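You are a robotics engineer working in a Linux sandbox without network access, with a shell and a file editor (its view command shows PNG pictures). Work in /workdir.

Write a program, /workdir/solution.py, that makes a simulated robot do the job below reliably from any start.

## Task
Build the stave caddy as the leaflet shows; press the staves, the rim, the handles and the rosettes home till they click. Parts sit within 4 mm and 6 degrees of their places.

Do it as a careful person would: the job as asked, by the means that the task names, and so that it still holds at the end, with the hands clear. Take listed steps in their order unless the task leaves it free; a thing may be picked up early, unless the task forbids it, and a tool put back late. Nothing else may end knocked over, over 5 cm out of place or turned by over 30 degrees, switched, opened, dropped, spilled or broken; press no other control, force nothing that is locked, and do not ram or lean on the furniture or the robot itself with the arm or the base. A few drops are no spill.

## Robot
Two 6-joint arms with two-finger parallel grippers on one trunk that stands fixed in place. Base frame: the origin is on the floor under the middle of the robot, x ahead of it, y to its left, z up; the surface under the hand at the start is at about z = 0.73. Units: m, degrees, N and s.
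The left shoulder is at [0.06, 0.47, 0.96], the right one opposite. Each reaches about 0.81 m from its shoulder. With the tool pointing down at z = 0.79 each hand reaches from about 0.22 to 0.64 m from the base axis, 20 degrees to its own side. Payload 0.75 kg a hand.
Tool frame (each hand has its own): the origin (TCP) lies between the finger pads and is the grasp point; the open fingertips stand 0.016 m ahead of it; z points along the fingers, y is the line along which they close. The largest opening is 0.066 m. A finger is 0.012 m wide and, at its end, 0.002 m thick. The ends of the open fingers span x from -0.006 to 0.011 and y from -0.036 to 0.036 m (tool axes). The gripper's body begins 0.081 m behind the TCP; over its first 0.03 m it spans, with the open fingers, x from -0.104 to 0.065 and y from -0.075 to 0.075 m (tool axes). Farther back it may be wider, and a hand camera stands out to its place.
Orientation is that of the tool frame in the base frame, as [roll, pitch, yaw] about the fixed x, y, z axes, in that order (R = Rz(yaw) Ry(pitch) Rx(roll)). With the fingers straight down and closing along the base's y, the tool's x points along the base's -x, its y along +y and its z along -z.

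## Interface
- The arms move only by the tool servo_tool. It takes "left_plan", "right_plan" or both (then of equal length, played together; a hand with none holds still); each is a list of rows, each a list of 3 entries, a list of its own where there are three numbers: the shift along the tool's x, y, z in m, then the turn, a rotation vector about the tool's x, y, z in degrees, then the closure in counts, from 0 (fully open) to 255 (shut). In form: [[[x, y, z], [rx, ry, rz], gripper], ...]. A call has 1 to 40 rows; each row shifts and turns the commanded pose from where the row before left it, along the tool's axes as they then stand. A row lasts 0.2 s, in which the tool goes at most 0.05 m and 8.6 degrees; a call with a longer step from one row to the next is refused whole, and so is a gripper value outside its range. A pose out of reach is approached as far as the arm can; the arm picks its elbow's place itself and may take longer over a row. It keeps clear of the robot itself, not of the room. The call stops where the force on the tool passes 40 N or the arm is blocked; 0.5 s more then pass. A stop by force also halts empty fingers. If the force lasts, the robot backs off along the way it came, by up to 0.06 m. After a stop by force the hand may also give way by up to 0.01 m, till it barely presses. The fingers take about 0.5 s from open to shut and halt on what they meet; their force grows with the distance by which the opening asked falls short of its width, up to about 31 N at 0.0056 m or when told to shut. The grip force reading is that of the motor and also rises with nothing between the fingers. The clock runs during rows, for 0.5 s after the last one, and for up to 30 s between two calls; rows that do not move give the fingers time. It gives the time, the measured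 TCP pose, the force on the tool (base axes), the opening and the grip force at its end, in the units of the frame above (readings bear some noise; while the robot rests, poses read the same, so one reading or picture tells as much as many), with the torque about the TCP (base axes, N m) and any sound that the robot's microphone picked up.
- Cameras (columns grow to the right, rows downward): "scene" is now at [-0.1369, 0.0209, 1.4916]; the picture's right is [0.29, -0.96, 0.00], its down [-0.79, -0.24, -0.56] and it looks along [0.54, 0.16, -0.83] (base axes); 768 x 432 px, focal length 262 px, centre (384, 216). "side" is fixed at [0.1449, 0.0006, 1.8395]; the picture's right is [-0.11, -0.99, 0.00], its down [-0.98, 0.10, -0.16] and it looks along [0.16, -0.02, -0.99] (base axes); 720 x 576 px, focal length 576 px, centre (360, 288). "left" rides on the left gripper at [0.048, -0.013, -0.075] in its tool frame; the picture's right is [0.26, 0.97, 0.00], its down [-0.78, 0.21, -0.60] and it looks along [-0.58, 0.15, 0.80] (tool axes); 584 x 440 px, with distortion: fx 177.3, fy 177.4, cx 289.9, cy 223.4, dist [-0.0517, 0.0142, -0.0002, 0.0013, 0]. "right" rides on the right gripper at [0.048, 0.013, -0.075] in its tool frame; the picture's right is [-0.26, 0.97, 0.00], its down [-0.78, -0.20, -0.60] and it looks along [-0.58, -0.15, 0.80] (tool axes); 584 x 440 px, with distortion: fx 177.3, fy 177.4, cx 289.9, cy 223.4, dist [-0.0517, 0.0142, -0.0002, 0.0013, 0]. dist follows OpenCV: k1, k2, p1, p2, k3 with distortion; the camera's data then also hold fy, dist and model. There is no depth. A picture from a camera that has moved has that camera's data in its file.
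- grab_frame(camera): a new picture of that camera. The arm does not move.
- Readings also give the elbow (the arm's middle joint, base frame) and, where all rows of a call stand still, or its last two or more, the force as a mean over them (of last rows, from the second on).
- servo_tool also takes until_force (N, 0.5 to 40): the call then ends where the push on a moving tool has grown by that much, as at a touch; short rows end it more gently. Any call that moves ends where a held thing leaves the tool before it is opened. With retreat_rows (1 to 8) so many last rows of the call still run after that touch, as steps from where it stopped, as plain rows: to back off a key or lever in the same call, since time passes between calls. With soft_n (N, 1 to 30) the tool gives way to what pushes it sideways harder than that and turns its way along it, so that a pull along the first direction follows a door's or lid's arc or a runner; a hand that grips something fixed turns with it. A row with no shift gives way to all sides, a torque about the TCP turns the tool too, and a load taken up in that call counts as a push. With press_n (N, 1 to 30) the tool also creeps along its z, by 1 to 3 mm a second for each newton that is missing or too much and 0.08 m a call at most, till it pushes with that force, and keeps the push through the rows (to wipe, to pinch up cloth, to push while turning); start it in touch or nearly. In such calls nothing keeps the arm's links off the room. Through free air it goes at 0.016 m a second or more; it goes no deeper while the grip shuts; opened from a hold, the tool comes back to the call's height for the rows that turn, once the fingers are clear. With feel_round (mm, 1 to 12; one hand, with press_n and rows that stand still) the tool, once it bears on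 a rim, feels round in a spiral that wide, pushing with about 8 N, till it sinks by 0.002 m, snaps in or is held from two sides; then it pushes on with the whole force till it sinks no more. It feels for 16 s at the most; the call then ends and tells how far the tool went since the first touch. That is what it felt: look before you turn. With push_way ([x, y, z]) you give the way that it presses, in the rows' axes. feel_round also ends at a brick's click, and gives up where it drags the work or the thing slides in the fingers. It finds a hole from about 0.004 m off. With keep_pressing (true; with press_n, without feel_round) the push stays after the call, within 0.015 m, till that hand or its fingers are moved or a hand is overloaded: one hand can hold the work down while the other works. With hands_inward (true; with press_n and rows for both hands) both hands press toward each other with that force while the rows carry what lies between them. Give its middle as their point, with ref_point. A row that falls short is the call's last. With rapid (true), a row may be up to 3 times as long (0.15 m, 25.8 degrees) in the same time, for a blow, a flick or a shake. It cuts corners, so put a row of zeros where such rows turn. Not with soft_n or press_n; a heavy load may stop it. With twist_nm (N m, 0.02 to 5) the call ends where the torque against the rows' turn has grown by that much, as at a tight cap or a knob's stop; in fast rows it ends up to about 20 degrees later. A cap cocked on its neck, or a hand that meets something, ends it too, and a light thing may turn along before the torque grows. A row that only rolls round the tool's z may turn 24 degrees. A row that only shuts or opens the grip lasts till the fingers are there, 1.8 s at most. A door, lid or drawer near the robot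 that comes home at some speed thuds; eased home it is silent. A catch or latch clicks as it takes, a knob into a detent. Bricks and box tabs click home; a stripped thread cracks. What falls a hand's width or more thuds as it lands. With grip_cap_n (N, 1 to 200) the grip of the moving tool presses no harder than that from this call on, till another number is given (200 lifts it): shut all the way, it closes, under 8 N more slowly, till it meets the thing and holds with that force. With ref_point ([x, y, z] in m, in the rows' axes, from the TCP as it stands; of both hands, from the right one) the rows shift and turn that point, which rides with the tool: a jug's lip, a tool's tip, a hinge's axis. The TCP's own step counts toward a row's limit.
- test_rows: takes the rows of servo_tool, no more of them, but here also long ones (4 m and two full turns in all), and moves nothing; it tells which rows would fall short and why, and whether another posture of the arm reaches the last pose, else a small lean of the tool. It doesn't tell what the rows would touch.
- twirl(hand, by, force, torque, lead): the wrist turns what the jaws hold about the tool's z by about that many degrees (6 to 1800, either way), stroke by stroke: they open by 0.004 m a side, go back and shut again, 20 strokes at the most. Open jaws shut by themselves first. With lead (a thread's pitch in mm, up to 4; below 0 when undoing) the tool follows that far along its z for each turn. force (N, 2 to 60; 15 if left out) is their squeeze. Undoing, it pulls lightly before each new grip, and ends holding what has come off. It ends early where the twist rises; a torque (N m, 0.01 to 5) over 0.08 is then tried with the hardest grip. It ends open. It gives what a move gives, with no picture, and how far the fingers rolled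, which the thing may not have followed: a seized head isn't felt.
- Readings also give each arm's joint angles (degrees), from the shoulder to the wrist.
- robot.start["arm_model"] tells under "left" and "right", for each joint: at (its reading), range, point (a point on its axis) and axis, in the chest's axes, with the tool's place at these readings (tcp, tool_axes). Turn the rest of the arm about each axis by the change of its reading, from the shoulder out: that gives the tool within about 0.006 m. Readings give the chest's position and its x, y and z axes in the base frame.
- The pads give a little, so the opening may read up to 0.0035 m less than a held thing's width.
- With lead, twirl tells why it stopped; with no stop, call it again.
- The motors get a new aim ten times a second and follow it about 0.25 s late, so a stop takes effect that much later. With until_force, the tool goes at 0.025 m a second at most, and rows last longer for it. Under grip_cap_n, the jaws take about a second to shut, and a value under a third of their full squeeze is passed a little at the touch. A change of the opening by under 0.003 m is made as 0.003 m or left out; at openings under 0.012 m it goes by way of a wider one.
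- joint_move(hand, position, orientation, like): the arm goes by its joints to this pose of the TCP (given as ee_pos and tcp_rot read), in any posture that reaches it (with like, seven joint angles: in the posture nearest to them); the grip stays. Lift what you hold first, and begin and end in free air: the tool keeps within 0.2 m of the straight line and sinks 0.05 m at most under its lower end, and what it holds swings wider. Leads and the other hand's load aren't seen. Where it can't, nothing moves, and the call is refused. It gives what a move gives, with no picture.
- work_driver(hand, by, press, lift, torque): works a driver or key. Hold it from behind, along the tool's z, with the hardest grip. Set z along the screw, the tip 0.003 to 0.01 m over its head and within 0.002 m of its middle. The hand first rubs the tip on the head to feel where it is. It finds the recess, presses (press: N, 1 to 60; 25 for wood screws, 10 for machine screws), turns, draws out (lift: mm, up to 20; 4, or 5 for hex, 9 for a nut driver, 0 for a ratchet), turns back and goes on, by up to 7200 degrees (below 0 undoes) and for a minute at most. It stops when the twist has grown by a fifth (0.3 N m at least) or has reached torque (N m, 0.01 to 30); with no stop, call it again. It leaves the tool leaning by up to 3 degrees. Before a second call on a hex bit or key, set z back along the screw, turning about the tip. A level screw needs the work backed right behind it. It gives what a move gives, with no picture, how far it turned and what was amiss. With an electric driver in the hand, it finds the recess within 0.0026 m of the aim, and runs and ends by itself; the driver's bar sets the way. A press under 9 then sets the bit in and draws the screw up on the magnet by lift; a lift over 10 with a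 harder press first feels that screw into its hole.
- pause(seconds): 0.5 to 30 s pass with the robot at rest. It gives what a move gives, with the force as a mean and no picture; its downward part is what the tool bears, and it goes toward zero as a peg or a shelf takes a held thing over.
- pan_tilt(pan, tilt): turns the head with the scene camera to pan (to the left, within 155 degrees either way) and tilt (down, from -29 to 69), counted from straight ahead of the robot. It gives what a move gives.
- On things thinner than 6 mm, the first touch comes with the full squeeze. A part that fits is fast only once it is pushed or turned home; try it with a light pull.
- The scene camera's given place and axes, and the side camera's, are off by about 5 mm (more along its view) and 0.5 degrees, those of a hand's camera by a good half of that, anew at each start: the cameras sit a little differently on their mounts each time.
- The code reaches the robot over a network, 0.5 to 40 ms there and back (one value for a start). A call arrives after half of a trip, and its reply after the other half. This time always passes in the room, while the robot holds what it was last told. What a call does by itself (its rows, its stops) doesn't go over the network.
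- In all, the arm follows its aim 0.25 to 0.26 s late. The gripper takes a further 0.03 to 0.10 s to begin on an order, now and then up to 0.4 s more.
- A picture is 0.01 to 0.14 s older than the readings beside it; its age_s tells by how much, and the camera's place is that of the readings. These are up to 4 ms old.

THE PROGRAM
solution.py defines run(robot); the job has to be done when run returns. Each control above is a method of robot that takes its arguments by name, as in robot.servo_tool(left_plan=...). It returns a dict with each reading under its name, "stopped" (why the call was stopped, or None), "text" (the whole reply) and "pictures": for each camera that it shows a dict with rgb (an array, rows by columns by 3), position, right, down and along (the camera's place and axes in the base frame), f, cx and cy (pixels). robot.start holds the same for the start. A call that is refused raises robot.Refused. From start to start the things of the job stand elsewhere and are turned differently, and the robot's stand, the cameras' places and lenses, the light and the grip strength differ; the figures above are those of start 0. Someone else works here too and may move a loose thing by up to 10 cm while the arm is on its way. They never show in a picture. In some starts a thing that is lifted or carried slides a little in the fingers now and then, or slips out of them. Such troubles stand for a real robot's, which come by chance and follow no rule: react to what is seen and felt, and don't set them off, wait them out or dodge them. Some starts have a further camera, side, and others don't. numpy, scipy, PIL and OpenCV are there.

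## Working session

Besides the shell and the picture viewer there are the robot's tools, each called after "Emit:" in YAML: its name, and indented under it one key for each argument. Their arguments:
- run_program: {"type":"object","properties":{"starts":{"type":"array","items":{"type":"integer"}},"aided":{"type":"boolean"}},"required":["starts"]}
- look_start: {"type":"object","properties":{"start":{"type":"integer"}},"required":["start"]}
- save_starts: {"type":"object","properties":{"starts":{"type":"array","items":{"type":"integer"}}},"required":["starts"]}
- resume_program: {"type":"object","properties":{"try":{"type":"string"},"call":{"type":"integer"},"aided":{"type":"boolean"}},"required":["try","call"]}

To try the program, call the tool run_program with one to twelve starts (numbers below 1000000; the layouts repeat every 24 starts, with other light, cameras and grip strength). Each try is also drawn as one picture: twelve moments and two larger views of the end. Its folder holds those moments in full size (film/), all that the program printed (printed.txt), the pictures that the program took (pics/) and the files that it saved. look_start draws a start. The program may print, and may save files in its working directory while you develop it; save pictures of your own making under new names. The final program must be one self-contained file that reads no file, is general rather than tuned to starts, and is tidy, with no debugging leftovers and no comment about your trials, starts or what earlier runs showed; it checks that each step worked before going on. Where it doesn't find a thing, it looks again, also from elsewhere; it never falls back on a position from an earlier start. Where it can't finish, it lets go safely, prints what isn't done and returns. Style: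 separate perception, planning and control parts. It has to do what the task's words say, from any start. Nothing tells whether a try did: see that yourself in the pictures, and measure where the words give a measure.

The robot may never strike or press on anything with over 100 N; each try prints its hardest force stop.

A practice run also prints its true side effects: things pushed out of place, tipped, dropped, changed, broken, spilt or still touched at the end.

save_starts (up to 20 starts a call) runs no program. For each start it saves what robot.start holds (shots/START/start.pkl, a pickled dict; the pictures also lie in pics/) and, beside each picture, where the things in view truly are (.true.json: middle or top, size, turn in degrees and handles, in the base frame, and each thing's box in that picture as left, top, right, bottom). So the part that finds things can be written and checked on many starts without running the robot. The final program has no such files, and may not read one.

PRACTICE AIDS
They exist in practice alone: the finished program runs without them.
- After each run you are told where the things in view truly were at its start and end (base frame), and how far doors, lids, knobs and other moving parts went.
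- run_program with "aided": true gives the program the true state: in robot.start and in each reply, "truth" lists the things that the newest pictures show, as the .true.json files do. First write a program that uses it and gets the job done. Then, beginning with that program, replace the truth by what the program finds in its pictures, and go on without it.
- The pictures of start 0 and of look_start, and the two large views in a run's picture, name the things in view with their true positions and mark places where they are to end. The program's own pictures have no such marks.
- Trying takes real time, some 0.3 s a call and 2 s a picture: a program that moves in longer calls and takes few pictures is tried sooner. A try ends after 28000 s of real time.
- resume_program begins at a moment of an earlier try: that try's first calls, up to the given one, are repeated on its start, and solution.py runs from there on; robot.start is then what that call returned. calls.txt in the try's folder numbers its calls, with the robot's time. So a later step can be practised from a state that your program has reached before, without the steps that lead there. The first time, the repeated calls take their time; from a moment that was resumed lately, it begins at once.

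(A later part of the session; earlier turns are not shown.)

```bash
cd /workdir/dev; cat src/50_control.py; cat q23.py
```

```text
# ======================================================================================
# Control
# ======================================================================================

STIFFNESS = np.array([43.0, 265.0, 227.0, 10.4, 37.0, 10.4])
# How far each joint's aim lies beyond the joint while it turns down (first row) or up;
# for the shoulder, per metre of reach.
TRAILS = np.array([[-0.28, -4.05, -0.85, -0.08, -0.12, -0.23], [0.28, -0.95, -0.18, 0.12, 0.0, 0.24]])
TRAIL_SPREAD = np.array([0.3, 0.55, 0.5, 0.35, 0.45, 0.35])
AIM_LOW, AIM_HIGH = np.array([[-174, -100, 16, -174, -100, -174], [174, 69.5, 176, 174, 125.5, 174]])
OPEN = 66 * MM


def closure_for(width):
    return int(round(np.clip(255 * (1 - width / OPEN), 0, 255)))


class Arm:
    """Drives one arm to true poses, allowing for the sag and the friction of its soft joints."""

    def __init__(self, robot, name):
        self.robot, self.name, self.chain = robot, name, Chain(name)
        self.closure, self.clicks, self.hooking = 0, 0, None
        self.load, self.load_bodies, self.taken_at = np.eye(4), [cuboid(0, 0, 0, 0)], None
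        self.take(robot.start)
        self.assume(self.joints)
        self.trails, self.run_up, self.adrift = TRAILS.copy(), np.zeros(6), True

    def take(self, reply):
        rotation = Rotation.from_euler("xyz", reply[self.name + "_tcp_rot"], degrees=True).as_matrix()
        self.joints = self.chain.solve(pose(reply[self.name + "_ee_pos"], rotation))
        self.width = reply[self.name + "_width"]
        self.force = np.array(reply[self.name + "_wrist_force"], float)
        self.reply = reply
        self.listen(reply)

    def listen(self, reply):
        self.clicks += sum(str(reply.get("heard")).count(sound) for sound in ("snap", "click"))

    def assume(self, aim):
        """Takes it that the robot's command stands at these joint aims."""
        self.aim, self.command = np.array(aim), self.chain.forward(aim)
        self.goal, self.trail = self.joints.copy(), aim - self.joints
        self.strain, self.side_push = np.zeros(6), np.zeros(3)

    @property
    def tool(self):
        return self.chain.true_pose(self.joints)

    @property
    def target(self):
        return self.chain.true_pose(self.goal)

    @property
    def holds(self):
        """Whether something keeps the fingers apart, or has been hooked between them at their present closure."""
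        return self.closure == self.hooking or self.width > OPEN * (1 - self.closure / 255) + 2.5 * MM

    def at(self, point):
        """Where a point of the tool is."""
        return apply(self.tool, point)

    def overhang(self):
        """How far below the TCP a held part may reach."""
        corners = apply(self.load, np.vstack(self.load_bodies)) if self.holds else np.zeros((1, 3))
        return np.linalg.norm(corners[:, ::2], axis=1).max()

    def loading(self, q):
        """Scale of each joint's trail: the shoulder's grows with the reach."""
        wrist = self.chain.links(q)[1][4]
        return np.array([1, np.linalg.norm((wrist - self.chain.shoulder)[:2]), 1, 1, 1, 1])

    def at_rest(self, q):
        """The aims that hold the joints at q."""
        return q + self.trails.mean(0) * self.loading(q)

    def jump(self, tool):
        """Goes to a pose by the joints, after which the robot's aim is known exactly."""
        q = self.at_rest(self.chain.joints_for(tool))
        aim = self.chain.forward(q)
        angles = Rotation.from_matrix(aim[:3, :3]).as_euler("xyz", degrees=True)
        self.take(self.robot.joint_move(hand=self.name, position=aim[:3, 3].tolist(), orientation=angles.tolist(),
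                                        like=np.insert(q, 2, 0.0).tolist()))
        self.assume(q)
        self.adrift = False

    def rows_to(self, aim, eased):
        """Rows that take the robot's command to these joint aims; eased rows slow down towards the end."""
        aim = np.clip(aim, AIM_LOW, AIM_HIGH)
        start, end = self.command, self.chain.forward(aim)
        distance, angle = gap(start, end)
        count = int(max(distance / 0.047, angle / 8.2)) + 1
        shares = list(np.arange(1, count + 1) / count)
        while eased and (1 - ([0] + shares)[-2]) * (distance + angle * 2 * MM) > 1.5 * MM:
            shares.insert(-1, (1 + ([0] + shares)[-2]) / 2)
        rows = []
        for share in shares:
            step = inverse(self.command) @ blend(start, end, share)
            shift, turn = np.round(step[:3, 3], 4), np.round(to_rotvec(step[:3, :3]), 2)
            rows.append([shift.tolist(), turn.tolist(), self.closure])
            self.command = self.command @ pose(shift, from_rotvec(turn))
        self.aim = aim
        return rows

    def send(self, aims, rest=1, **options):
        """Plays these joint aims as rows and waits for some rows more."""
        rows = [row for k, aim in enumerate(aims) for row in self.rows_to(aim, k == len(aims) - 1)]
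        rows += [[[0, 0, 0], [0, 0, 0], self.closure]] * rest
        for first in range(0, len(rows), 40):
            self.take(self.robot.servo_tool(**{self.name + "_plan": rows[first:first + 40]}, **options))
            if "left the tool" in str(self.reply["stopped"]):
                self.hooking = None
            if self.reply["stopped"] or "out of reach" in self.reply["text"]:
                self.assume(self.joints + self.trail)
                self.adrift = True
                raise Trouble("the %s arm was stopped: %s" % (self.name, self.reply["stopped"] or "out of reach"))

    def aims_along(self, waypoints, stride):
        """Joint aims for straight lines through the waypoints, each ahead of its joint by the trail."""
        aims, start = [], self.target
        self.run_up = np.zeros(6)
        for end in waypoints:
            distance, angle = gap(start, end)
            count = int(max(distance / stride, angle / 7.5)) + 1
            for k in range(count):
                q = self.chain.joints_for(blend(start, end, (k + 1) / count))
                step = q - self.goal
                self.run_up = np.where(step * self.run_up > 0, self.run_up + step, step)
                wanted = np.where(step > 0, self.trails[1], self.trails[0]) * self.loading(q)
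                self.trail = self.trail + (wanted - self.trail) * np.clip(np.abs(self.run_up) / 0.05 - 0.5, 0, 1)
                self.goal = q
                aims.append(q + self.trail)
            start = end
        return aims

    def move(self, *waypoints, stride=0.04, rest=1, free=True):
        """Moves through the waypoints; in free air, learns the trails from where it has got to."""
        self.send(self.aims_along(waypoints, stride), rest)
        if free:
            self.goal, self.trail = self.joints.copy(), self.aim - self.joints
            loading = self.loading(self.goal)
            surprise = np.clip(self.trail / loading - self.trails, -1, 1) * np.clip(2 * loading, 0, 1) ** 4
            self.trails += 0.35 * surprise * [self.run_up < -0.07, self.run_up > 0.07]
            self.adrift |= (np.abs(self.trails - TRAILS) > 1.4 * TRAIL_SPREAD).any()
            self.trails = np.clip(self.trails, TRAILS - TRAIL_SPREAD, TRAILS + TRAIL_SPREAD)

    def travel(self, tool, height, width=None):
        """Rises to a height, crosses over without winding up the wrist, and comes down to a pose."""
        start, end = (shifted(m, max(height - m[2, 3], 0) * UP) for m in (self.target, tool))
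        if self.adrift:
            note("RESYNC", self.name, (self.trails - TRAILS).ravel())
            self.move(start, free=False)
            with contextlib.suppress(self.robot.Refused):
                self.jump(start)
        first, last = self.chain.solve(start), self.chain.solve(end)
        count = int(np.abs(last - first).max() / 20) + 1
        over = [pose(blend(start, end, share)[:3, 3], self.chain.forward(first + share * (last - first))[:3, :3])
                for share in np.arange(1, count) / count]
        if width is not None:
            if gap(start, self.target)[0] > MM:
                self.move(start, rest=0, free=False)
            self.closure = closure_for(width)
        self.move(start, *over, end, tool)

    def settle(self, tool, point=(0, 0, 0), within=0.7 * MM, tries=5):
        """Moves until a point of the tool is where this pose puts it."""
        for _ in range(tries):
            distance = np.linalg.norm(self.at(point) - apply(tool, point))
            if distance < within and gap(self.tool, tool)[1] < 0.7:
                break
            self.move(tool, stride=0.01)

    def grip(self, width):
        self.closure, self.hooking = closure_for(width), None
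        self.send([], rest=4)

    def bear(self, tool, point, newtons, stride=0.008):
        """Takes a point of the tool to a place, at whatever height it bears, and pushes it down there.

        The aims trail as on a way down, and are strained beyond the joints so that the push is
        straight; what the point then misses sideways is made up for in the next push.
        """
        place = apply(tool, point)
        tool, start = shifted(tool, UP * (self.at(point) - place)), self.target
        self.goal = self.chain.joints_for(shifted(start, (tool[2, 3] - start[2, 3] + 2 * MM) * UP))
        aims = np.array(self.aims_along([tool], stride))
        aims = np.vstack([aims, aims[-1]])
        levers = self.chain.levers(self.goal + self.chain.offsets, place)
        strain = np.degrees(levers @ (self.side_push - newtons * UP) / STIFFNESS)
        if not self.strain.any():
            aims = np.vstack([aims, aims[-1], aims[-1]])
        strains, self.strain = np.linspace(self.strain, strain, len(aims) + 1)[1:], strain
        self.send(aims + strains)
        miss = (place - self.at(point)) * [1, 1, 0]
        wanted = self.side_push + 0.6 * np.linalg.solve(levers.T / STIFFNESS @ levers, miss) * [1, 1, 0]
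        axes = spin(2, bearing(place - self.chain.shoulder))
        self.side_push = axes @ np.clip(wanted @ axes, -6, 6)

    def relax(self):
        """Stops pushing and stays where it is."""
        aim = self.at_rest(self.joints)
        self.send(np.linspace(self.aim, aim, 3)[1:])
        self.assume(aim)

    def press(self, tool, point, most, lowest, highest=np.inf):
        """Pushes down at a pose, harder and harder, until a click.

        It ends without one at the most force, when the point has sunk below the lowest height,
        or when a fair push leaves it above the highest.
        """
        clicks, pushed = self.clicks, []
        for newtons in np.arange(6, most + 13, 3.5):
            self.bear(tool, point, newtons)
            pushed.append((newtons, *((self.at(point) - apply(tool, point)) / MM).round(1), round(self.force[2], 1)))
            height = self.at(point)[2]
            if self.clicks > clicks or height < lowest or self.force[2] > (most if height < highest else 9):
                break
        note("press", len(pushed), np.array(pushed[0]), np.array(pushed[-1]), self.clicks - clicks)
        self.relax()

    def rise(self, height, stride=0.012):
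        self.move(shifted(self.target, height * UP), stride=stride, free=False)

    def past_load(self, view):
        """The view without what the held part hides."""
        return view.behind([apply(self.tool @ self.load, body) for body in self.load_bodies if self.holds])

    def look(self):
        reply = self.robot.grab_frame(camera=self.name)
        self.listen(reply)
        view = View(reply["pictures"][self.name], self.tool @ self.chain.mount(), self.joints.copy(), self.width)
        mask_fingers(view, self.chain.mount())
        if not self.holds:
            mask_platform(view)
        return view
from off import *
import lib
D=pickle.load(open('/tmp/fingers.pkl','rb')); E=[]; out=[]; lib.note=lambda *w: out.append(w[1])
for k,d in D.items():
    chain=Chain(k[1]); views=[View(dict(LENS,rgb=x),np.eye(4),None,d['width']) for x in d['rgb']]
    e,ol=sight_fingers(chain,views); close=(np.abs(finger_errors(chain,ol,e))<1.5).sum(); E.append(e)
    if close<60 or (np.abs(e-d["mount"]).max()>1 and d["mount"].any()) or np.abs(e[3:]).max()>0.6 or min(out[-1])>30: print(k,e,close,'%.0f'%ol[2].sum(),'was',d['mount'],out[-1])
print(np.std(E,0),np.abs(E).max(0))
print(np.percentile([min(o) for o in out],[5,50,95,100]), sorted([min([x for x in o if x>min(o)+5] or [999])-min(o) for o in out])[:10])
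```

```bash
cd /workdir/dev; sed -n 1,290p src/80_steps.py
```

```text
# ======================================================================================
# The job: its steps
# ======================================================================================

TCP = np.zeros(3)
TRIES = 10
BAND_PLAY, BAND_PINCH = 0.5 * MM, 0.5 * MM
TRIAL_SHIFTS = [(-0.4, 0), (-0.4, 0), (-1.9, 0), (1.1, 0), (-0.4, 1.5), (-0.4, -1.5)]


class Job(Scout):
    @property
    def clicks(self):
        return self.left.clicks + self.right.clicks

    @property
    def clicked(self):
        """Whether a click has been heard since the present part was taken."""
        return self.clicks > self.earlier_clicks

    def persist(self, arm, take, put, sits):
        """Takes a part and puts it in its place, again and again until it sits there."""
        self.misses, self.earlier_clicks = 0, self.clicks
        for self.tries in range(TRIES):
            try:
                if not arm.holds:
                    take(arm)
                    self.earlier_clicks = self.clicks
                put(arm)
            except Trouble as trouble:
                note("TROUBLE", trouble)
                self.back_off(arm)
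            if not arm.holds and sits(arm):
                return
        raise Trouble("it does not come to sit right")

    def back_off(self, arm):
        """Takes the hand straight up, with empty fingers a little apart; starts anew if it is stopped."""
        for _ in range(3):
            with contextlib.suppress(Trouble):
                arm.relax()
                if not arm.holds:
                    arm.grip(min(arm.width + 8 * MM, OPEN))
                arm.rise(max(self.crossing(arm) - arm.target[2, 3], 0), stride=0.02)
                return
        raise Trouble("the %s hand does not come clear" % arm.name)

    def push_home(self, arm, tool, point, depth, opening):
        """Pushes the load into its holes, from a pose at their mouths, and lets go once it has sunk by depth.

        It is not pressed where the hand has landed wide; after each miss it is aimed a little differently.
        """
        mouth = apply(tool, point)
        ahead, aside = TRIAL_SHIFTS[self.misses % len(TRIAL_SHIFTS)]
        aim = shifted(tool, spin(2, bearing(mouth - arm.chain.shoulder)) @ (ahead, aside, 0) * MM)
        for _ in range(4):
            arm.settle(shifted(aim, 4.5 * MM * UP), point, within=MM, tries=3)
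            before = arm.at(point) - apply(aim, point)
            arm.move(shifted(aim, -3 * MM * UP), stride=0.003, free=False)
            miss = arm.at(point) - apply(aim, point)
            note("land", before / MM, miss / MM)
            if miss[2] < -0.7 * MM or np.linalg.norm(miss[:2]) < 1.4 * MM:
                break
            arm.move(shifted(aim, 8 * MM * UP), stride=0.004, free=False)
        for followed, deeper in ((1.5 * MM, 1.2 * depth), (0.8 * depth, 2.2 * depth)):
            if not self.clicked and arm.at(point)[2] < mouth[2] - followed:
                arm.move(shifted(aim, -deeper * UP), stride=0.003, free=False)
        if not self.clicked:
            arm.press(aim, point, 16, mouth[2] - 0.018, mouth[2] - depth)
        note("try", ahead, aside, before / MM, miss / MM, (arm.at(point) - mouth) / MM, arm.force)
        if not self.clicked and arm.at(point)[2] > mouth[2] - depth:
            self.misses += 1
            arm.move(shifted(aim, 0.012 * UP), stride=0.004, free=False)
            if not self.rimmed or self.spot_caddy(arm.past_load(arm.look())):
                raise Trouble("it has missed its hole")
            # The caddy has come along, so the pin is in its hole after all.
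            note("STUCK")
            arm.move(shifted(aim, -2 * MM * UP), stride=0.003, free=False)
        arm.grip(opening)

    def tap_home(self, arm, point, place, blocks, give):
        """Sets the shut fingertips on a point, draws it over its place and presses; returns whether it bore them."""
        tool, tip = tapping_pose(arm.chain, point, blocks)
        arm.travel(shifted(tool, 6 * MM * UP), max(tool[2, 3] + 0.02, arm.target[2, 3]), 0)
        arm.settle(shifted(tool, 4 * MM * UP), tip, within=MM)
        arm.move(shifted(tool, -3 * MM * UP), stride=0.003, free=False)
        arm.bear(tool, tip, 5)
        if not self.clicked:
            arm.press(shifted(tool, place - point), tip, 31, point[2] - give)
        bore = arm.at(tip)[2] > point[2] - give
        arm.rise(0.025)
        return bore

    # The base

    def centre_base(self):
        """Hauls the base to where both arms reach it well."""
        points, room = sight_room([view for _, view in self.table_views], self.places["base"])
        spot, far, self.clearing = work_spot(points, room, self.places["base"])
        note("spot", spot[:2, 3], far[:2, 3])
        arm = self.right
        for _ in range(8):
            self.seek_caddy(arm)
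            base = self.places["base"]
            turn = wrap(yaw_of(spot) - yaw_of(base), 180)
            way, detour = (np.linalg.norm((end - base)[:2, 3]) for end in (spot, far))
            note("base", base[:2, 3], yaw_of(base))
            if way < 0.015 and abs(turn) < 18:
                break
            end, way = (far, detour) if abs(turn) > 20 + way / 0.0015 and way < detour else (spot, way)
            end = flat_pose(*end[:3, 3], yaw_of(base) + np.sign(turn) * min(abs(turn), 10 + way / 0.0015))
            other = self.left if arm is self.right else self.right
            if plan_haul(other.chain, base, end)[0] > plan_haul(arm.chain, base, end)[0] + 0.1:
                self.park(arm)
                arm = other
                continue
            try:
                self.haul(arm, base, end)
            except Trouble as trouble:
                note("TROUBLE", trouble)
            arm.relax()
            arm.rise(0.04)
            arm.closure = 0
        self.park(self.left)

    def haul(self, arm, start, end):
        merit, grip, width = plan_haul(arm.chain, start, end)
        note("haul", arm.name, width, merit, tilt_of(grip))
        corner = lowest_corner(30)
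        arm.travel(shifted(start @ grip, 6 * MM * UP), 0.85, width)
        arm.settle(shifted(start @ grip, 6 * MM * UP), corner, within=1.2 * MM)
        arm.move(shifted(start @ grip, -3 * MM * UP), stride=0.004, free=False)
        arm.bear(start @ grip, corner, 8)
        depth = arm.at(corner)[2]
        note("depth", (depth - BASE_TOP) / MM)
        if depth < BASE_TOP - 0.011:
            raise Trouble("the fingertips have missed the base")
        distance, angle = gap(start, end)
        count = int(max(distance / 0.018, angle / 8)) + 1
        for share in np.r_[np.arange(1, count + 1) / count, 1]:
            arm.bear(blend(start, end, share) @ grip, corner, 8)
            self.places["base"] = levelled(arm.tool @ inverse(grip), BASE_TOP)
            if arm.at(corner)[2] > depth + 3.5 * MM:
                raise Trouble("the fingertips have come out of the holes")

    # The pad

    def lay_pad(self):
        self.seek_caddy(self.right)
        self.pad_drift = np.zeros(3)
        self.persist(self.right, self.take_pad, self.put_pad, self.pad_sits)

    def take_pad(self, arm):
        pad = self.seek_pad()
        blocks = self.tray_blocks() + [Block(self.places["rim"], BASE_HALF, self.places["rim"][2, 3])]
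        easy, grip, pad, _ = best_transfer(arm.chain, pad_grips(), OPEN, (either_way(pad), blocks, 0.06),
                                           (either_way(self.places["base"]), [], 0.06))
        note("pad grip", pad[:3, 3] / MM, easy, 180 - tilt_of(grip), grip[:3, 3] / MM)
        if easy < 0 and ease(arm.chain, pad @ grip, OPEN, blocks, 0.06) < 0.2 and self.tries < TRIES / 2:
            self.places["pad"] = roomier_place(arm.chain, pad, blocks)
            self.slide_pad(arm, pad, self.places["pad"], blocks)
            raise Trouble("the pad had no room for the hand")
        arm.travel(shifted(pad @ grip, 0.045 * UP), SAFE_HEIGHT, OPEN)
        pads = find_pads(arm.look(), pad[:2, 3], 0.08, pad[2, 3], ANY_LEVEL)
        if not pads or gap(turned_like(pads[0], pad), pad)[0] > 0.015:
            raise Trouble("the pad is no longer where it was")
        pad = turned_like(pads[0], pad)
        arm.move(shifted(pad @ grip, 0.018 * UP))
        arm.settle(shifted(pad @ grip, 0.018 * UP))
        arm.move(pad @ grip, stride=0.008)
        held = inverse(pad) @ arm.tool
        arm.grip(0.052)
        note("pad width", arm.width, (held - grip)[:3, 3] / MM)
        if not arm.holds:
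            raise Trouble("the pad is not in the fingers")
        arm.load, arm.load_bodies = inverse(shifted(grip, (held - grip)[:3, 3] * [1, 0, 1])), [PAD_BODY]
        arm.taken_at = pad @ grip
        arm.rise(0.02)

    def slide_pad(self, arm, pad, end, blocks):
        """Sets both fingertips on the pad and slides it to another pose."""
        grip, width, lean = plan_slide(arm.chain, pad, end, blocks)
        note("slide", (end - pad)[:3, 3] / MM, wrap(yaw_of(end) - yaw_of(pad)), lean, width, yaw_of(pad @ grip), clearance(pad @ grip, width, blocks))
        arm.travel(shifted(pad @ grip, 0.11 * UP), self.floor, width)
        arm.move(shifted(pad @ grip, 8 * MM * UP), stride=0.02)
        arm.move(shifted(pad @ grip, -2 * MM * UP), stride=0.003, free=False)
        for share in np.linspace(0, 1, 6):
            arm.bear(blend(pad, end, share) @ grip, lowest_corner(lean), 6)
        self.back_off(arm)

    def put_pad(self, arm):
        self.seek_caddy(arm)
        base = shifted(self.places["base"], -self.pad_drift)
        tool = easiest(arm.chain, [place @ inverse(arm.load) for place in either_way(base)], arm.width)
        arm.travel(shifted(tool, 5 * MM * UP), BASE_TOP + 0.06)
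        arm.settle(shifted(tool, 5 * MM * UP))
        arm.move(shifted(tool, -0.5 * MM * UP), stride=0.003, free=False)
        arm.grip(OPEN)
        arm.rise(0.03)

    def pad_sits(self, arm):
        """Whether the pad lies in the middle of the base; a small miss is allowed for in the next try."""
        pad, base = self.sight_laid_pad(arm), self.places["base"]
        if pad is None:
            return False
        self.places["pad"] = pad
        distance, angle = gap(pad, base)
        if distance < 5 * MM:
            self.pad_drift += 0.6 * (pad - base)[:3, 3]
        return max(distance / MM, angle) < 2 + 0.25 * self.tries

    def mind_pad(self, arm):
        """Slides the pad back to the middle of the base if it has been jogged."""
        for _ in range(4):
            pad, base = self.sight_laid_pad(arm), self.places["base"]
            if pad is None:
                continue
            distance, angle = gap(pad, base)
            if distance < 3 * MM and angle < 4.5:
                return
            end = pose(blend(pad, base, 1.4)[:3, 3], blend(pad, base, 2 * (angle > 4))[:3, :3])
            with contextlib.suppress(Trouble):
                self.slide_pad(arm, pad, end, self.stave_blocks())
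        if pad is None:
            raise Trouble("the pad is no longer on the base")

    # The staves

    def set_staves(self):
        for self.slot in np.flatnonzero(self.racked):
            self.hole = self.free_holes()[-1]
            self.persist(self.right, self.take_stave, self.put_stave, self.stave_sits)
            self.racked[self.slot] = False
            self.mind_pad(self.right)
            checkpoint(self, "stave")

    def free_holes(self):
        """The base's empty holes, beginning with the one nearest to the right shoulder."""
        distances = np.linalg.norm(apply(self.places["base"], STAVE_HOLES) - self.right.chain.shoulder, axis=1)
        return [hole for hole in distances.argsort() if not self.standing[hole]]

    def stave_top(self):
        return apply(self.places["base"], STAVE_HOLES[self.hole] + (STAVE_TOP - BASE_TOP) * UP)

    def take_stave(self, arm):
        """Takes the next stave from the rack, to which it may yet slip back, or from where it has fallen."""
        if not self.racked[self.slot]:
            return self.gather_stave(arm)
        foot = apply(self.places["rack"], RACK_PLACES[self.slot])
        easy, (pick, _) = stave_grip(arm.chain, [(foot + STAVE_LENGTH * UP, 0.026, self.tray_blocks(without=self.slot), 0.11),
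                                                 (self.stave_top(), 0.02, self.stave_blocks(), 0.11)])
        note("stave", self.slot, "hole", self.hole, easy, 180 - tilt_of(pick))
        arm.travel(shifted(pick, 0.035 * UP), self.floor, 0.04)
        view = arm.look()
        rack, backing, each = fit_rack(view, self.places["rack"], self.racked)
        seen = apply(rack, RACK_PLACES[self.slot])
        note("racked", (seen - foot) / MM, backing, each[self.slot])
        if backing < 0.35:
            self.seek_rack()
            raise Trouble("the stave rack is no longer where it was")
        self.places["rack"], self.racked[self.slot] = rack, False
        if self.tries and fit_rack(view, rack, self.racked)[2][self.slot] > 0.88:
            return self.gather_stave(arm)
        self.close_on(arm, pose(seen), shifted(pick, -foot), 0.026, 0.012, [STAVE_BODY])
        self.racked[self.slot] = True
        arm.rise(0.025)

    def gather_stave(self, arm):
        """Takes a fallen stave by its top; one on the base, or one that is hard to get at, is laid down elsewhere instead."""
        stave = self.seek_stave()
        on_base = Block(self.places["base"], BASE_HALF, 1).distance(apply(stave, STAVE_AXIS)).min() < 0
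        if not on_base:
            self.mind_pad(arm)
        self.hole = self.free_holes()[0]
        foot, blocks = self.stave_top() - STAVE_LENGTH * UP, self.low_blocks() + [surroundings(stave)]
        ends = [flat_pose(*foot, bearing(foot - arm.chain.shoulder) + turn) @ inverse(FROM_FOOT) for turn in range(-60, 61, 10)]
        easy, grip, stave, _ = best_transfer(arm.chain, end_grips(), 0.02, (either_way(stave), blocks, 0.1), (ends, self.stave_blocks(), 0.11))
        note("gather", on_base, easy, 180 - tilt_of(grip), self.hole)
        if on_base or easy < 0.1:
            self.move_stave(stave, blocks)
            raise Trouble("the stave had to be laid elsewhere")
        self.pick_stave(arm, stave, grip)

    def move_stave(self, stave, blocks):
        """Lays a stave on the right tray or, if the left hand gets at it better, in the clearing behind the base."""
        plans = []
        for arm, spots, price in (self.right, self.spare_spots(), 0), (self.left, [self.clearing], 0.3):
            beds = [way for bed in stave_beds(self.right.chain, spots, self.low_blocks()) for way in either_way(bed)]
```

```bash
cd /workdir/dev; sed -n 290,544p src/80_steps.py
```

```text
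            beds = [way for bed in stave_beds(self.right.chain, spots, self.low_blocks()) for way in either_way(bed)]
            easy, grip, _, bed = best_transfer(arm.chain, cross_grips(), 0.018, ([stave], blocks, 0.1), (beds, self.low_blocks(), 0.06))
            note("move stave", arm.name, easy, grip[:3, 3] / MM, 180 - tilt_of(grip), bed[:3, 3] / MM, yaw_of(bed))
            plans.append((min(easy, 0.5) - price, arm, grip, bed))
        merit, arm, grip, bed = max(plans, key=lambda plan: plan[0])
        if merit < -0.5:
            self.mistaken.append(stave)
            raise Trouble("the stave lies out of the hands' reach")
        if arm is self.left:
            self.park(self.right)
        try:
            self.pick_stave(arm, stave, grip)
            self.set_down(arm, bed @ FROM_FOOT @ inverse(arm.load))
            self.places["stave"] = bed
        finally:
            self.back_off(arm)
            self.park(self.left)

    def pick_stave(self, arm, stave, grip):
        """Takes a lying stave. If the fingers shut over it, it may lie against an edge, and is scraped towards the base."""
        self.places["stave"] = stave
        arm.travel(shifted(stave @ grip, 0.025 * UP), self.floor, 0.04)
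        seen, likeness = fit_lying_stave([self.past_upright(arm.look())], stave, [0], range(-8, 9, 2))
        note("lying again", apply(inverse(stave), seen[:3, 3]) / MM, gap(seen, stave)[1], likeness)
        if likeness < 0.1:
            self.mistaken.append(stave)
            raise Trouble("the stave is no longer where it was")
        self.reach_for(arm, seen, grip, 0.018, 0.012 * UP)
        arm.move(shifted(seen @ grip, -7 * MM * UP), stride=0.003, free=False)
        arm.load, arm.load_bodies = inverse(arm.tool) @ seen @ FROM_FOOT, [STAVE_BODY]
        arm.grip(0)
        note("picked", arm.width, (arm.tool - seen @ grip)[:3, 3] / MM, arm.force)
        if not arm.holds:
            tool = arm.tool
            inward = tool[:3, 1] * np.sign(tool[:3, 1] @ (self.places["base"] - tool)[:3, 3])
            for way in (-7, 5, 14):
                arm.bear(shifted(tool, way * MM * inward), FINGERTIP * UP, 4)
            raise Trouble("the stave is not in the fingers")
        if not 5.7 * MM < arm.width < 12 * MM:
            self.mistaken.append(stave)
            arm.grip(0.03)
            raise Trouble("that was no stave")
        arm.rise(0.04)

    def put_stave(self, arm):
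        """Sights the stave and the base together, then pushes it in; a hand that leans far sees the base only from over the hole."""
        rotation = holding_pose(arm.chain, self.stave_top(), arm.load, self.stave_blocks())[:3, :3]
        leaning = rotation[2, 2] > -0.67

        def upright(foot):
            return grip_at(foot, turn_onto(rotation @ arm.load[:3, 2], UP) @ rotation, arm.load[:3, 3])

        def sight(view, close):
            stave, backing = sight_held_stave([view, close], arm.tool, arm.tool @ arm.load)
            note("held", apply(inverse(arm.tool), stave[:3, 3]) / MM - arm.load[:3, 3] / MM, tilt_of(stave), backing)
            if backing < 0.35:
                raise Trouble("the stave is not to be seen in the fingers")
            arm.load = inverse(arm.tool) @ stave

        if leaning:
            view = self.seek_caddy(arm)
            arm.travel(upright(self.stave_top() + 0.016 * UP), self.crossing(arm))
            sight(view, arm.look())
            arm.move(upright(self.stave_top() + 0.016 * UP), upright(self.stave_top() - 0.072 * UP))
        else:
            arm.travel(upright(apply(self.places["base"], (0, 0, 0.1))), self.crossing(arm))
            view = arm.look()
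            self.confirm_caddy(arm, arm.past_load(view))
            arm.travel(upright(apply(self.places["base"], (0, 0, 0.028))), arm.target[2, 3])
        close = arm.look()
        sight(view, close)
        self.confirm_caddy(arm, arm.past_load(close))
        hole, foot = apply(self.places["base"], STAVE_HOLES[self.hole]), arm.load[:3, 3]
        arm.move(upright(hole + 0.028 * UP))
        arm.move(upright(hole + 0.004 * UP))
        self.offered = True
        self.push_home(arm, upright(hole), foot, 5.5 * MM, 0.02)
        arm.rise(0.035)

    def stave_sits(self, arm):
        """Whether a stave stands in the hole; if none has clicked, the fingertips feel for it and press it home."""
        offered, self.offered, firm, absent = self.offered, False, 0, 0
        while offered and not self.clicked and firm < 2 and absent < 2:
            arm.closure = 0
            views = [self.seek_caddy(arm) for _ in range(2)]
            _, top, backing = sight_loose_stave(views, self.stave_top() - (STAVE_LENGTH - MM) * UP)
            note("in hole?", (top - self.stave_top()) / MM, backing, self.marks[self.hole])
            if self.tap_home(arm, top if backing > 0.3 else self.stave_top(), self.stave_top(), self.stave_blocks(), 6 * MM):
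                firm += 1
            else:
                absent += 0.25 if backing > 0.5 else 1
            note("tapped", self.clicked, firm, absent)
        self.standing[self.hole] = offered and absent < 2
        return self.standing[self.hole]

    # The bands

    def slip_on_bands(self):
        self.park(self.right)
        while self.layers < len(BANDS):
            self.colour = BANDS[self.layers]
            self.persist(self.left, self.take_band, self.put_band, self.band_sits)
            self.layers += 1
            checkpoint(self, "band")
        self.park(self.left)

    def band_places(self, depth):
        """The poses of a band whose underside is so far below the staves' tops."""
        return either_way(levelled(self.places["base"], STAVE_TOP - depth))

    def take_band(self, arm):
        ends = self.band_places(0.012), self.stave_blocks(), 0.05
        if self.caught is not None:
            return self.free_band(arm, *plan_hooking(arm.chain, self.caught, self.stave_blocks(), ends)[1:3])
        easy, grip, band, _ = plan_hooking(arm.chain, self.seek_band(self.colour), self.band_blocks(), ends)
        note("band grip", band[:3, 3] / MM, tilt_of(band), easy, 180 - tilt_of(grip), grip[:3, 3] / MM)
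        arm.travel(shifted(band @ grip, 0.07 * UP), SAFE_HEIGHT, 0.04)
        seen, backing = fit_band([arm.look().shrunk(2)], band)
        note("band again", (seen - band)[:3, 3] / MM, backing)
        if backing < 0.4:
            raise Trouble("the band is no longer where it was")
        self.hook(arm, seen, grip)
        self.lift_clear(arm)

    def free_band(self, arm, grip, band):
        """Lifts off a band that has caught on the staves' tops."""
        note("free", band[2, :2], grip[:3, 3] / MM, 180 - tilt_of(grip), ease(arm.chain, band @ grip, 0.022, self.stave_blocks()))
        arm.travel(shifted(band @ grip, 0.04 * band[:3, 2]), SAFE_HEIGHT, 0.022)
        self.hook(arm, band, grip)
        arm.rise(STAVE_TOP + 0.02 - apply(band, np.vstack(BAND_BODY))[:, 2].min(), stride=0.006)
        arm.taken_at = easiest(arm.chain, [place @ grip for place in either_way(self.places[self.colour])], 0.022)

    def hook(self, arm, band, grip):
        """A grip would squash a band. So the fingers leave its wall some play, and roll until it hangs in them."""
        self.reach_for(arm, shifted(band, 4 * MM * band[:3, 2]), grip, 0.022, 0.018 * band[:3, 2])
        arm.move(band @ grip, stride=0.003, free=False)
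        arm.taken_at, miss = band @ grip, apply(inverse(band @ grip), arm.at(TCP))
        note("band reached", miss / MM)
        grip = grip @ pose(miss * [1, 0, 1])
        self.leave_play(arm)
        droop = np.degrees(np.arctan((arm.width - BAND_WALL) / (16 * MM)))
        arm.move(band @ about_wall(droop + 5) @ grip, stride=0.003, free=False)
        note("rolled", arm.width)
        if arm.width < BAND_WALL - BAND_PINCH:
            arm.grip(0.022)
            raise Trouble("the fingers pinch the band")
        arm.hooking, arm.load, arm.load_bodies = arm.closure, inverse(about_wall(droop) @ grip), BAND_BODY

    def leave_play(self, arm):
        """Shuts the fingers on a band's wall, which they do only roughly, until they leave it the right play."""
        width = BAND_WALL + BAND_PLAY
        for attempt in range(9):
            arm.grip(width)
            note("band play", arm.width, width)
            excess = arm.width - BAND_WALL - BAND_PLAY
            if arm.holds:
                break
            if -0.6 * MM < excess < (0.35 + 0.1 * attempt) * MM:
                return
            width = BAND_WALL + BAND_PLAY - np.clip(0.3 * excess, -0.25 * MM, 0.25 * MM)
            arm.grip(0.014)
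        arm.grip(0.022)
        raise Trouble("the fingers pinch the band")

    def reach_for(self, arm, part, grip, width, offset):
        """Comes to a part from this offset, with the fingers so far apart; returns the grip that it has got to."""
        tool = arm.taken_at = part @ grip
        arm.closure = closure_for(width)
        arm.move(shifted(tool, offset), stride=0.02)
        arm.settle(shifted(tool, offset), within=1.2 * MM, tries=3)
        arm.move(tool, stride=0.008)
        miss = apply(inverse(tool), arm.at(TCP))
        note("reached", miss / MM)
        if np.linalg.norm(miss) > 7 * MM:
            raise Trouble("the fingers have met something")
        return grip @ pose(miss * [1, 0, 1])

    def close_on(self, arm, part, grip, width, depth, bodies):
        arm.load, arm.load_bodies = inverse(self.reach_for(arm, part, grip, width, depth * UP)), bodies
        arm.grip(0)
        note("closed", arm.width)
        if not arm.holds:
            raise Trouble("it is not in the fingers")

    def set_down(self, arm, tool):
        """Lets go of the load at this pose of the tool."""
        above = shifted(tool, (max(PLATFORM_EDGE + 0.1 - tool[0, 3], 0), 0, 0.04))
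        arm.travel(above, self.crossing(arm))
        arm.move(shifted(tool, 0.02 * UP), shifted(tool, MM * UP), stride=0.008, free=False)
        arm.grip(min(arm.width + 0.016, OPEN))
        arm.rise(0.04)

    def put_back(self, arm):
        self.set_down(arm, arm.taken_at)

    def lift_clear(self, arm):
        """Lifts the load off the tray and, where the robot's platform stands out over it, draws it forward."""
        arm.rise(0.03)
        nearest = apply(arm.tool @ arm.load, np.vstack(arm.load_bodies))[:, 0].min()
        if nearest < PLATFORM_EDGE + 0.015:
            arm.move(shifted(arm.target, (PLATFORM_EDGE + 0.02 - nearest, 0, 0)), stride=0.015)

    def hover(self, arm, places, blocks=()):
        """Holds the load at the easiest of these poses and takes a picture."""
        tool = easiest(arm.chain, [place @ inverse(arm.load) for place in places], arm.width, blocks, 0.02)
        arm.travel(tool, max(tool[2, 3], self.crossing(arm)))
        return arm.look()

    def confirm_caddy(self, arm, view):
        if not self.spot_caddy(view):
            self.seek_caddy(arm)
            raise Trouble("the base is no longer where it was")

    def put_band(self, arm):
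        """Hooks the band's far corner over the staves, draws it back until the near one clears them, and lowers it."""
        views, tools, taken = [], [], arm.load
        near = np.sign(inverse(taken)[:3, 3]) * [1, 1, 0]

        def sight(view):
            views.append(view)
            tools.append(arm.tool)
            arm.load, contrast = sight_held_band(views, tools, taken)
            if contrast < 0.52 or arm.width < BAND_WALL - BAND_PINCH:
                self.set_down(arm, shifted(arm.taken_at, 0.022 * UP))
                raise Trouble("the band does not hang right in the fingers")
            self.confirm_caddy(arm, arm.past_load(view))

        def held_at(drawn, up, tilt):
            band = turned_like(self.band_places(0)[0], arm.tool @ arm.load)
            turn = from_rotvec(tilt * np.cross(near, UP) * [1, 0.6, 0])
            return band @ pose((drawn * near + up * UP) * MM, turn) @ inverse(arm.load)

        sight(self.hover(arm, self.band_places(-0.035)))
        arm.move(held_at(-3, 18, 8))
        sight(arm.look())
        arm.settle(held_at(-3, 13, 8), arm.load[:3, 3], within=0.8 * MM)
        checkpoint(self, "low")
        for stage in [held_at(-3, 0, 8)], [held_at(-1, -1, 8)], [held_at(-1, -6, 4), held_at(-0.5, -13, 1)]:
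            arm.move(*stage, stride=0.003, free=False)
            note("stage", apply(inverse(held_at(0, 0, 0) @ arm.load), apply(arm.tool, arm.load[:3, 3])) / MM * (near + UP))
            checkpoint(self, "low")
        arm.grip(0.03)
        arm.rise(0.05)

    def band_sits(self, arm):
        """Whether the band lies level round the staves; one that has caught on them is noted."""
        arm.closure, views = 0, []
        for _ in range(2):
            views.append(self.past_staves(self.seek_caddy(arm)))
            band = sight_placed_band(views, self.places["base"], self.layers)
            sits = band is not None and tilt_of(band) < 4 and gap(band, levelled(self.places["base"], self.layer_height()))[0] < 9 * MM
            self.caught = None if sits else band
            if sits:
                return True
        return False
```

```bash
cd /workdir/dev; cat src/82_top.py src/90_run.py
```

```text
    # The rim

    def fit_on_rim(self):
        self.persist(self.right, self.take_rim, self.put_rim, self.rim_sits)
        self.rimmed = True

    def take_rim(self, arm):
        rim = self.seek_rim()
        easy, grip, rim, _ = best_transfer(arm.chain, rim_grips(), 0.04, (either_way(rim), self.tray_blocks(), 0.1),
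                                           (either_way(self.rim_seat()), [], 0.05))
        note("rim grip", rim[:3, 3] / MM, easy, 180 - tilt_of(grip), grip[:3, 3] / MM)
        arm.travel(shifted(rim @ grip, 0.05 * UP), self.floor, 0.05)
        seen, backing = fit_rim(arm.look(), rim, (6, 6, 3, 1, 1, 3))
        note("rim again", (seen - rim)[:3, 3] / MM, tilt_of(seen), backing)
        if backing < 0.5:
            raise Trouble("the rim is no longer where it was")
        self.close_on(arm, seen, grip, 0.04, 0.014, RIM_BODY)
        self.lift_clear(arm)

    def put_rim(self, arm):
        hand = inverse(arm.load)
        aside = pose((-0.04 * hand[:3, 0] - 2.1 * hand[:3, 3]) * [1, 1, 0])
        seat = easiest(arm.chain, [seat @ hand for seat in either_way(self.rim_seat())], arm.width) @ arm.load
        view = self.hover(arm, [shifted(seat, 0.04 * UP) @ aside])
        load, backing = fit_load(view, arm.tool, arm.load, rim_outline)
        if backing < 0.5:
            self.put_back(arm)
            raise Trouble("the rim is not to be seen in the fingers")
        arm.load = load
        self.confirm_caddy(arm, arm.past_load(view))
        tool = turned_like(self.rim_seat(RIM_THICKNESS), seat) @ inverse(load)
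        arm.move(shifted(tool, 0.025 * UP), shifted(tool, 0.005 * UP))
        self.push_home(arm, tool, load[:3, 3], 4.5 * MM, 0.036)
        arm.rise(0.035)

    def rim_sits(self, arm):
        """Whether the rim is on the staves; if it has not clicked yet, both fingertips press it home."""
        for _ in range(3):
            arm.closure = 0
            view = self.look_at(arm, self.rim_seat()[:3, 3], 0.16) or arm.look()
            guesses = [self.rim_seat(), self.rim_seat(6 * MM)] + rim_guesses(view, self.rim_seat()[:2, 3], 0.2, STAVE_TOP)
            rim, backing = max((fit_rim(view, guess, (4, 4, 4, 2, 2, 2)) for guess in guesses), key=lambda fit: fit[1])
            note("rim on", (rim - self.rim_seat())[:3, 3] / MM, tilt_of(rim), backing, self.clicked)
            if backing < 0.6 or rim[2, 3] > STAVE_TOP + 9 * MM or tilt_of(rim) > 5:
                return False
            self.places["base"] = turned_like(levelled(rim, BASE_TOP), self.places["base"])
            if self.clicked:
                return True
            plans = [(grip_at(rim[:3, 3], rim[:3, :3] @ hand_down(yaw, lean), lowest_corner(lean)), lean)
                     for yaw in (0, 180) for lean in range(-24, 41, 8)]
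            tool, lean = max(plans, key=lambda plan: ease(arm.chain, plan[0], OPEN, lift=0.03) - abs(plan[1]) / 100)
            arm.travel(shifted(tool, 8 * MM * UP), self.floor, OPEN)
            arm.settle(shifted(tool, 6 * MM * UP), lowest_corner(lean), within=MM)
            arm.move(shifted(tool, -2 * MM * UP), stride=0.003, free=False)
            if not self.clicked:
                arm.press(tool, lowest_corner(lean), 31, STAVE_TOP - 6 * MM)
            arm.rise(0.03)
        return self.clicked or rim[2, 3] < STAVE_TOP + 2 * MM

    # The handles

    def fit_on_handles(self):
        for self.seat in sorted(HANDLE_SEATS, key=lambda seat: -(self.rim_seat() @ seat)[0, 3]):
            self.persist(self.right, self.take_handle, self.put_handle, self.handle_sits)
            self.handles.append(self.seat)
            self.on_rim.append(apply(self.seat, HANDLE_BODY))
            checkpoint(self, "handle")

    def take_handle(self, arm):
        handle = self.seek_handle()
        easy, grip, handle, _ = best_transfer(arm.chain, handle_grips(), 0.03, (either_way(handle), [], 0.06),
                                              (either_way(self.rim_seat() @ self.seat), [], 0.06))
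        note("handle grip", easy, 180 - tilt_of(grip))
        arm.travel(shifted(handle @ grip, 0.055 * UP), self.floor, 0.03)
        self.close_on(arm, handle, grip, 0.03, 0.045, [HANDLE_BODY])
        arm.rise(0.025)

    def put_handle(self, arm):
        self.floor = TOP_HEIGHT
        view = self.hover(arm, either_way(self.rim_seat(0.06) @ self.seat))
        self.confirm_caddy(arm, arm.past_load(view))
        hovering = arm.tool @ arm.load
        arm.move(turned_like(self.rim_seat(0.06) @ self.seat, hovering) @ inverse(arm.load))
        arm.move(turned_like(self.rim_seat(0.018) @ self.seat, hovering) @ inverse(arm.load))
        close = arm.look()
        self.spot_caddy(arm.past_load(close))
        arm.load = sight_held_handle([view, close], arm.tool, arm.load)
        tool = turned_like(self.rim_seat(HANDLE_PEG) @ self.seat, hovering) @ inverse(arm.load)
        self.push_home(arm, tool, arm.load[:3, 3], 4 * MM, 0.026)
        arm.rise(0.055)

    def handle_sits(self, arm):
        """Whether a handle stands in its holes; one that has not clicked yet is pressed home."""
        for _ in range(3):
            arm.closure = 0
            view = self.seek_caddy(arm)
            seat = self.rim_seat() @ self.seat
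            shares = [handle_shows(view, shifted(seat, above * UP)) for above in (0, 5 * MM)]
            note("handle on", shares, self.clicked)
            if self.clicked or max(shares) < 0.4:
                return self.clicked
            top = apply(seat, (HANDLE_TOP + 4 * MM) * UP)
            bore = self.tap_home(arm, top, top, self.caddy_blocks(), 9 * MM)
        return self.clicked or bore

    # The rosettes

    def fit_on_rosettes(self):
        for self.hole in ROSETTE_HOLES:
            self.persist(self.right, self.take_rosette, self.put_rosette, self.rosette_sits)
            self.on_rim.append(ROSETTE_BODY + self.hole - ROSETTE_PIN * UP)
            checkpoint(self, "rosette")

    def rosette_place(self, above):
        """The pose of a rosette whose pin ends so far above the mouth of its hole."""
        return self.rim_seat(above) @ pose(self.hole)

    def take_rosette(self, arm):
        """Takes a rosette; one that has tipped over where it is hard to get at is laid down elsewhere instead."""
        rosette = self.seek_rosette()
        blocks = self.tray_blocks() + self.caddy_blocks() + [Block(pose(), (1, 1), min(rosette[2, 3], TRAY))]
        self.rosettes.insert(0, rosette)
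        plan = best_transfer(arm.chain, rosette_grips(), 0.042, (level_ways(rosette), blocks, 0.06),
                             (any_way(self.rosette_place(-ROSETTE_PIN)), self.caddy_blocks(), 0.06))
        note("rosette grip", plan[0], 180 - tilt_of(plan[1]), 180 - tilt_of(plan[2] @ plan[1]))
        if plan[0] < 0 and tilt_of(rosette) > 10:
            places = handy_places(arm.chain, rosette, self.spare_spots(), rosette_grips(), 0.042, blocks)
            easy, grip, _, place = best_transfer(arm.chain, tipped_grips(), 0.042, ([rosette], blocks, 0.06), (places, blocks, 0.06))
            note("rosette move", easy, 180 - tilt_of(rosette @ grip), place[:3, 3] / MM)
            if easy > plan[0] + 0.1:
                self.pick_rosette(arm, rosette, grip)
                self.set_down(arm, place @ inverse(arm.load))
                self.rosettes[0] = place
                raise Trouble("the rosette had no room for the hand")
        self.pick_rosette(arm, plan[2], plan[1])
        self.rosettes.pop(0)

    def pick_rosette(self, arm, rosette, grip):
        arm.travel(shifted(rosette @ grip, 0.035 * UP), self.floor, 0.05)
        face = apply(rosette, ROSETTE_FACE * UP)
        seen, likeness = fit_rosette([arm.look()], rosette)
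        shift = apply(seen, ROSETTE_FACE * UP) - face
        note("rosette again", shift / MM, tilt_of(seen), likeness)
        if likeness < 0.25 or np.linalg.norm(shift) > 0.012 or abs(tilt_of(seen) - tilt_of(rosette)) > 10:
            raise Trouble("the rosette is no longer where it was")
        self.close_on(arm, shifted(rosette, shift), grip, 0.042, 0.014, [ROSETTE_BODY])
        if arm.width < 0.016:
            arm.grip(0.042)
            raise Trouble("the rosette has tipped in the fingers")
        arm.rise(0.03)

    def put_rosette(self, arm):
        tools = [place @ inverse(arm.load) for place in any_way(self.rosette_place(-ROSETTE_PIN))]
        rotation = easiest(arm.chain, tools, 0.04, self.caddy_blocks())[:3, :3]

        def held_at(above):
            return grip_at(self.rosette_place(above)[:3, 3], rotation, arm.load[:3, 3])

        arm.travel(held_at(0.05), self.crossing(arm))
        self.confirm_caddy(arm, arm.past_load(arm.look()))
        arm.move(held_at(0.05), held_at(0.006))
        view = arm.look()
        self.spot_caddy(arm.past_load(view))
        load, backing = sight_held_rosette(view, arm.tool, arm.load)
        if backing < 0.45:
            self.put_back(arm)
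            raise Trouble("the rosette is not to be seen in the fingers")
        arm.load = load
        self.sound_pin(arm, shifted(held_at(0), self.rim_seat()[:3, :3] @ (np.sign(self.hole) * (-8, 7, 0) * MM)))
        self.push_home(arm, held_at(0), arm.load[:3, 3], 3 * MM, 0.04)
        arm.rise(0.03)

    def sound_pin(self, arm, tool):
        """Sets the pin on the rim beside its hole; where it bears tells how far the rosette is along the camera's line of sight."""
        pin = arm.load[:3, 3]
        arm.move(shifted(tool, 7 * MM * UP))
        arm.settle(shifted(tool, 6 * MM * UP), pin, within=1.5 * MM, tries=2)
        arm.move(shifted(tool, -4 * MM * UP), stride=0.003, free=False)
        arm.bear(tool, pin, 4)
        lower = np.clip(arm.at(pin)[2] - apply(tool, pin)[2] + 0.3 * MM, -5 * MM, 5 * MM)
        sight = unit(apply(arm.tool @ arm.load, ROSETTE_FACE * UP) - (arm.tool @ arm.chain.mount())[:3, 3])
        shift = sight * lower * -sight[2] / (sight[2] ** 2 + 0.12)
        note("sounded", (arm.at(pin) - apply(tool, pin)) / MM, arm.force, shift / MM)
        arm.relax()
        note("again", (sight_held_rosette(arm.look(), arm.tool, arm.load)[0] - arm.load)[:3, 3] / MM)
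        arm.load = shifted(arm.load, np.array([*shift[:2], -lower]) @ arm.tool[:3, :3])
        arm.rise(0.008, stride=0.004)

    def rosette_sits(self, arm):
        """Whether a rosette is in its hole; one that has not clicked yet is pressed home."""
        for _ in range(3):
            arm.closure = 0
            view = self.seek_caddy(arm)
            seat = self.rosette_place(-ROSETTE_PIN)
            seen = find_rosettes(view, seat[:2, 3], 0.03, seat[2, 3])
            note("rosette on", [(s - seat)[:3, 3] / MM for s in seen], self.clicked)
            if self.clicked or not seen:
                return self.clicked
            top = apply(seat, (HEART_TOP + 3 * MM) * UP)
            bore = self.tap_home(arm, top, top, self.caddy_blocks(), 9 * MM)
        return self.clicked or bore

    def withdraw(self):
        """Sets down what is still held and takes both hands clear."""
        for arm, step in itertools.product((self.left, self.right), (self.back_off, self.put_back, self.park)):
            if step != self.put_back or arm.holds:
                with contextlib.suppress(Trouble, arm.robot.Refused):
                    step(arm)


def run(robot):
    job = Job(robot)
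    steps = [("finding the kit", job.get_ready), ("bringing the base within reach", job.centre_base), ("the pad", job.lay_pad),
             ("the staves", job.set_staves), ("the bands", job.slip_on_bands), ("the rim", job.fit_on_rim),
             ("the handles", job.fit_on_handles), ("the rosettes", job.fit_on_rosettes)]
    for done, (name, step) in enumerate(steps):
        try:
            step()
        except (Trouble, robot.Refused) as trouble:
            print("Stopped, as %s. Not done: %s." % (trouble, ", ".join(name for name, _ in steps[done:])))
            break
    else:
        print("The caddy is built.")
    job.withdraw()
```

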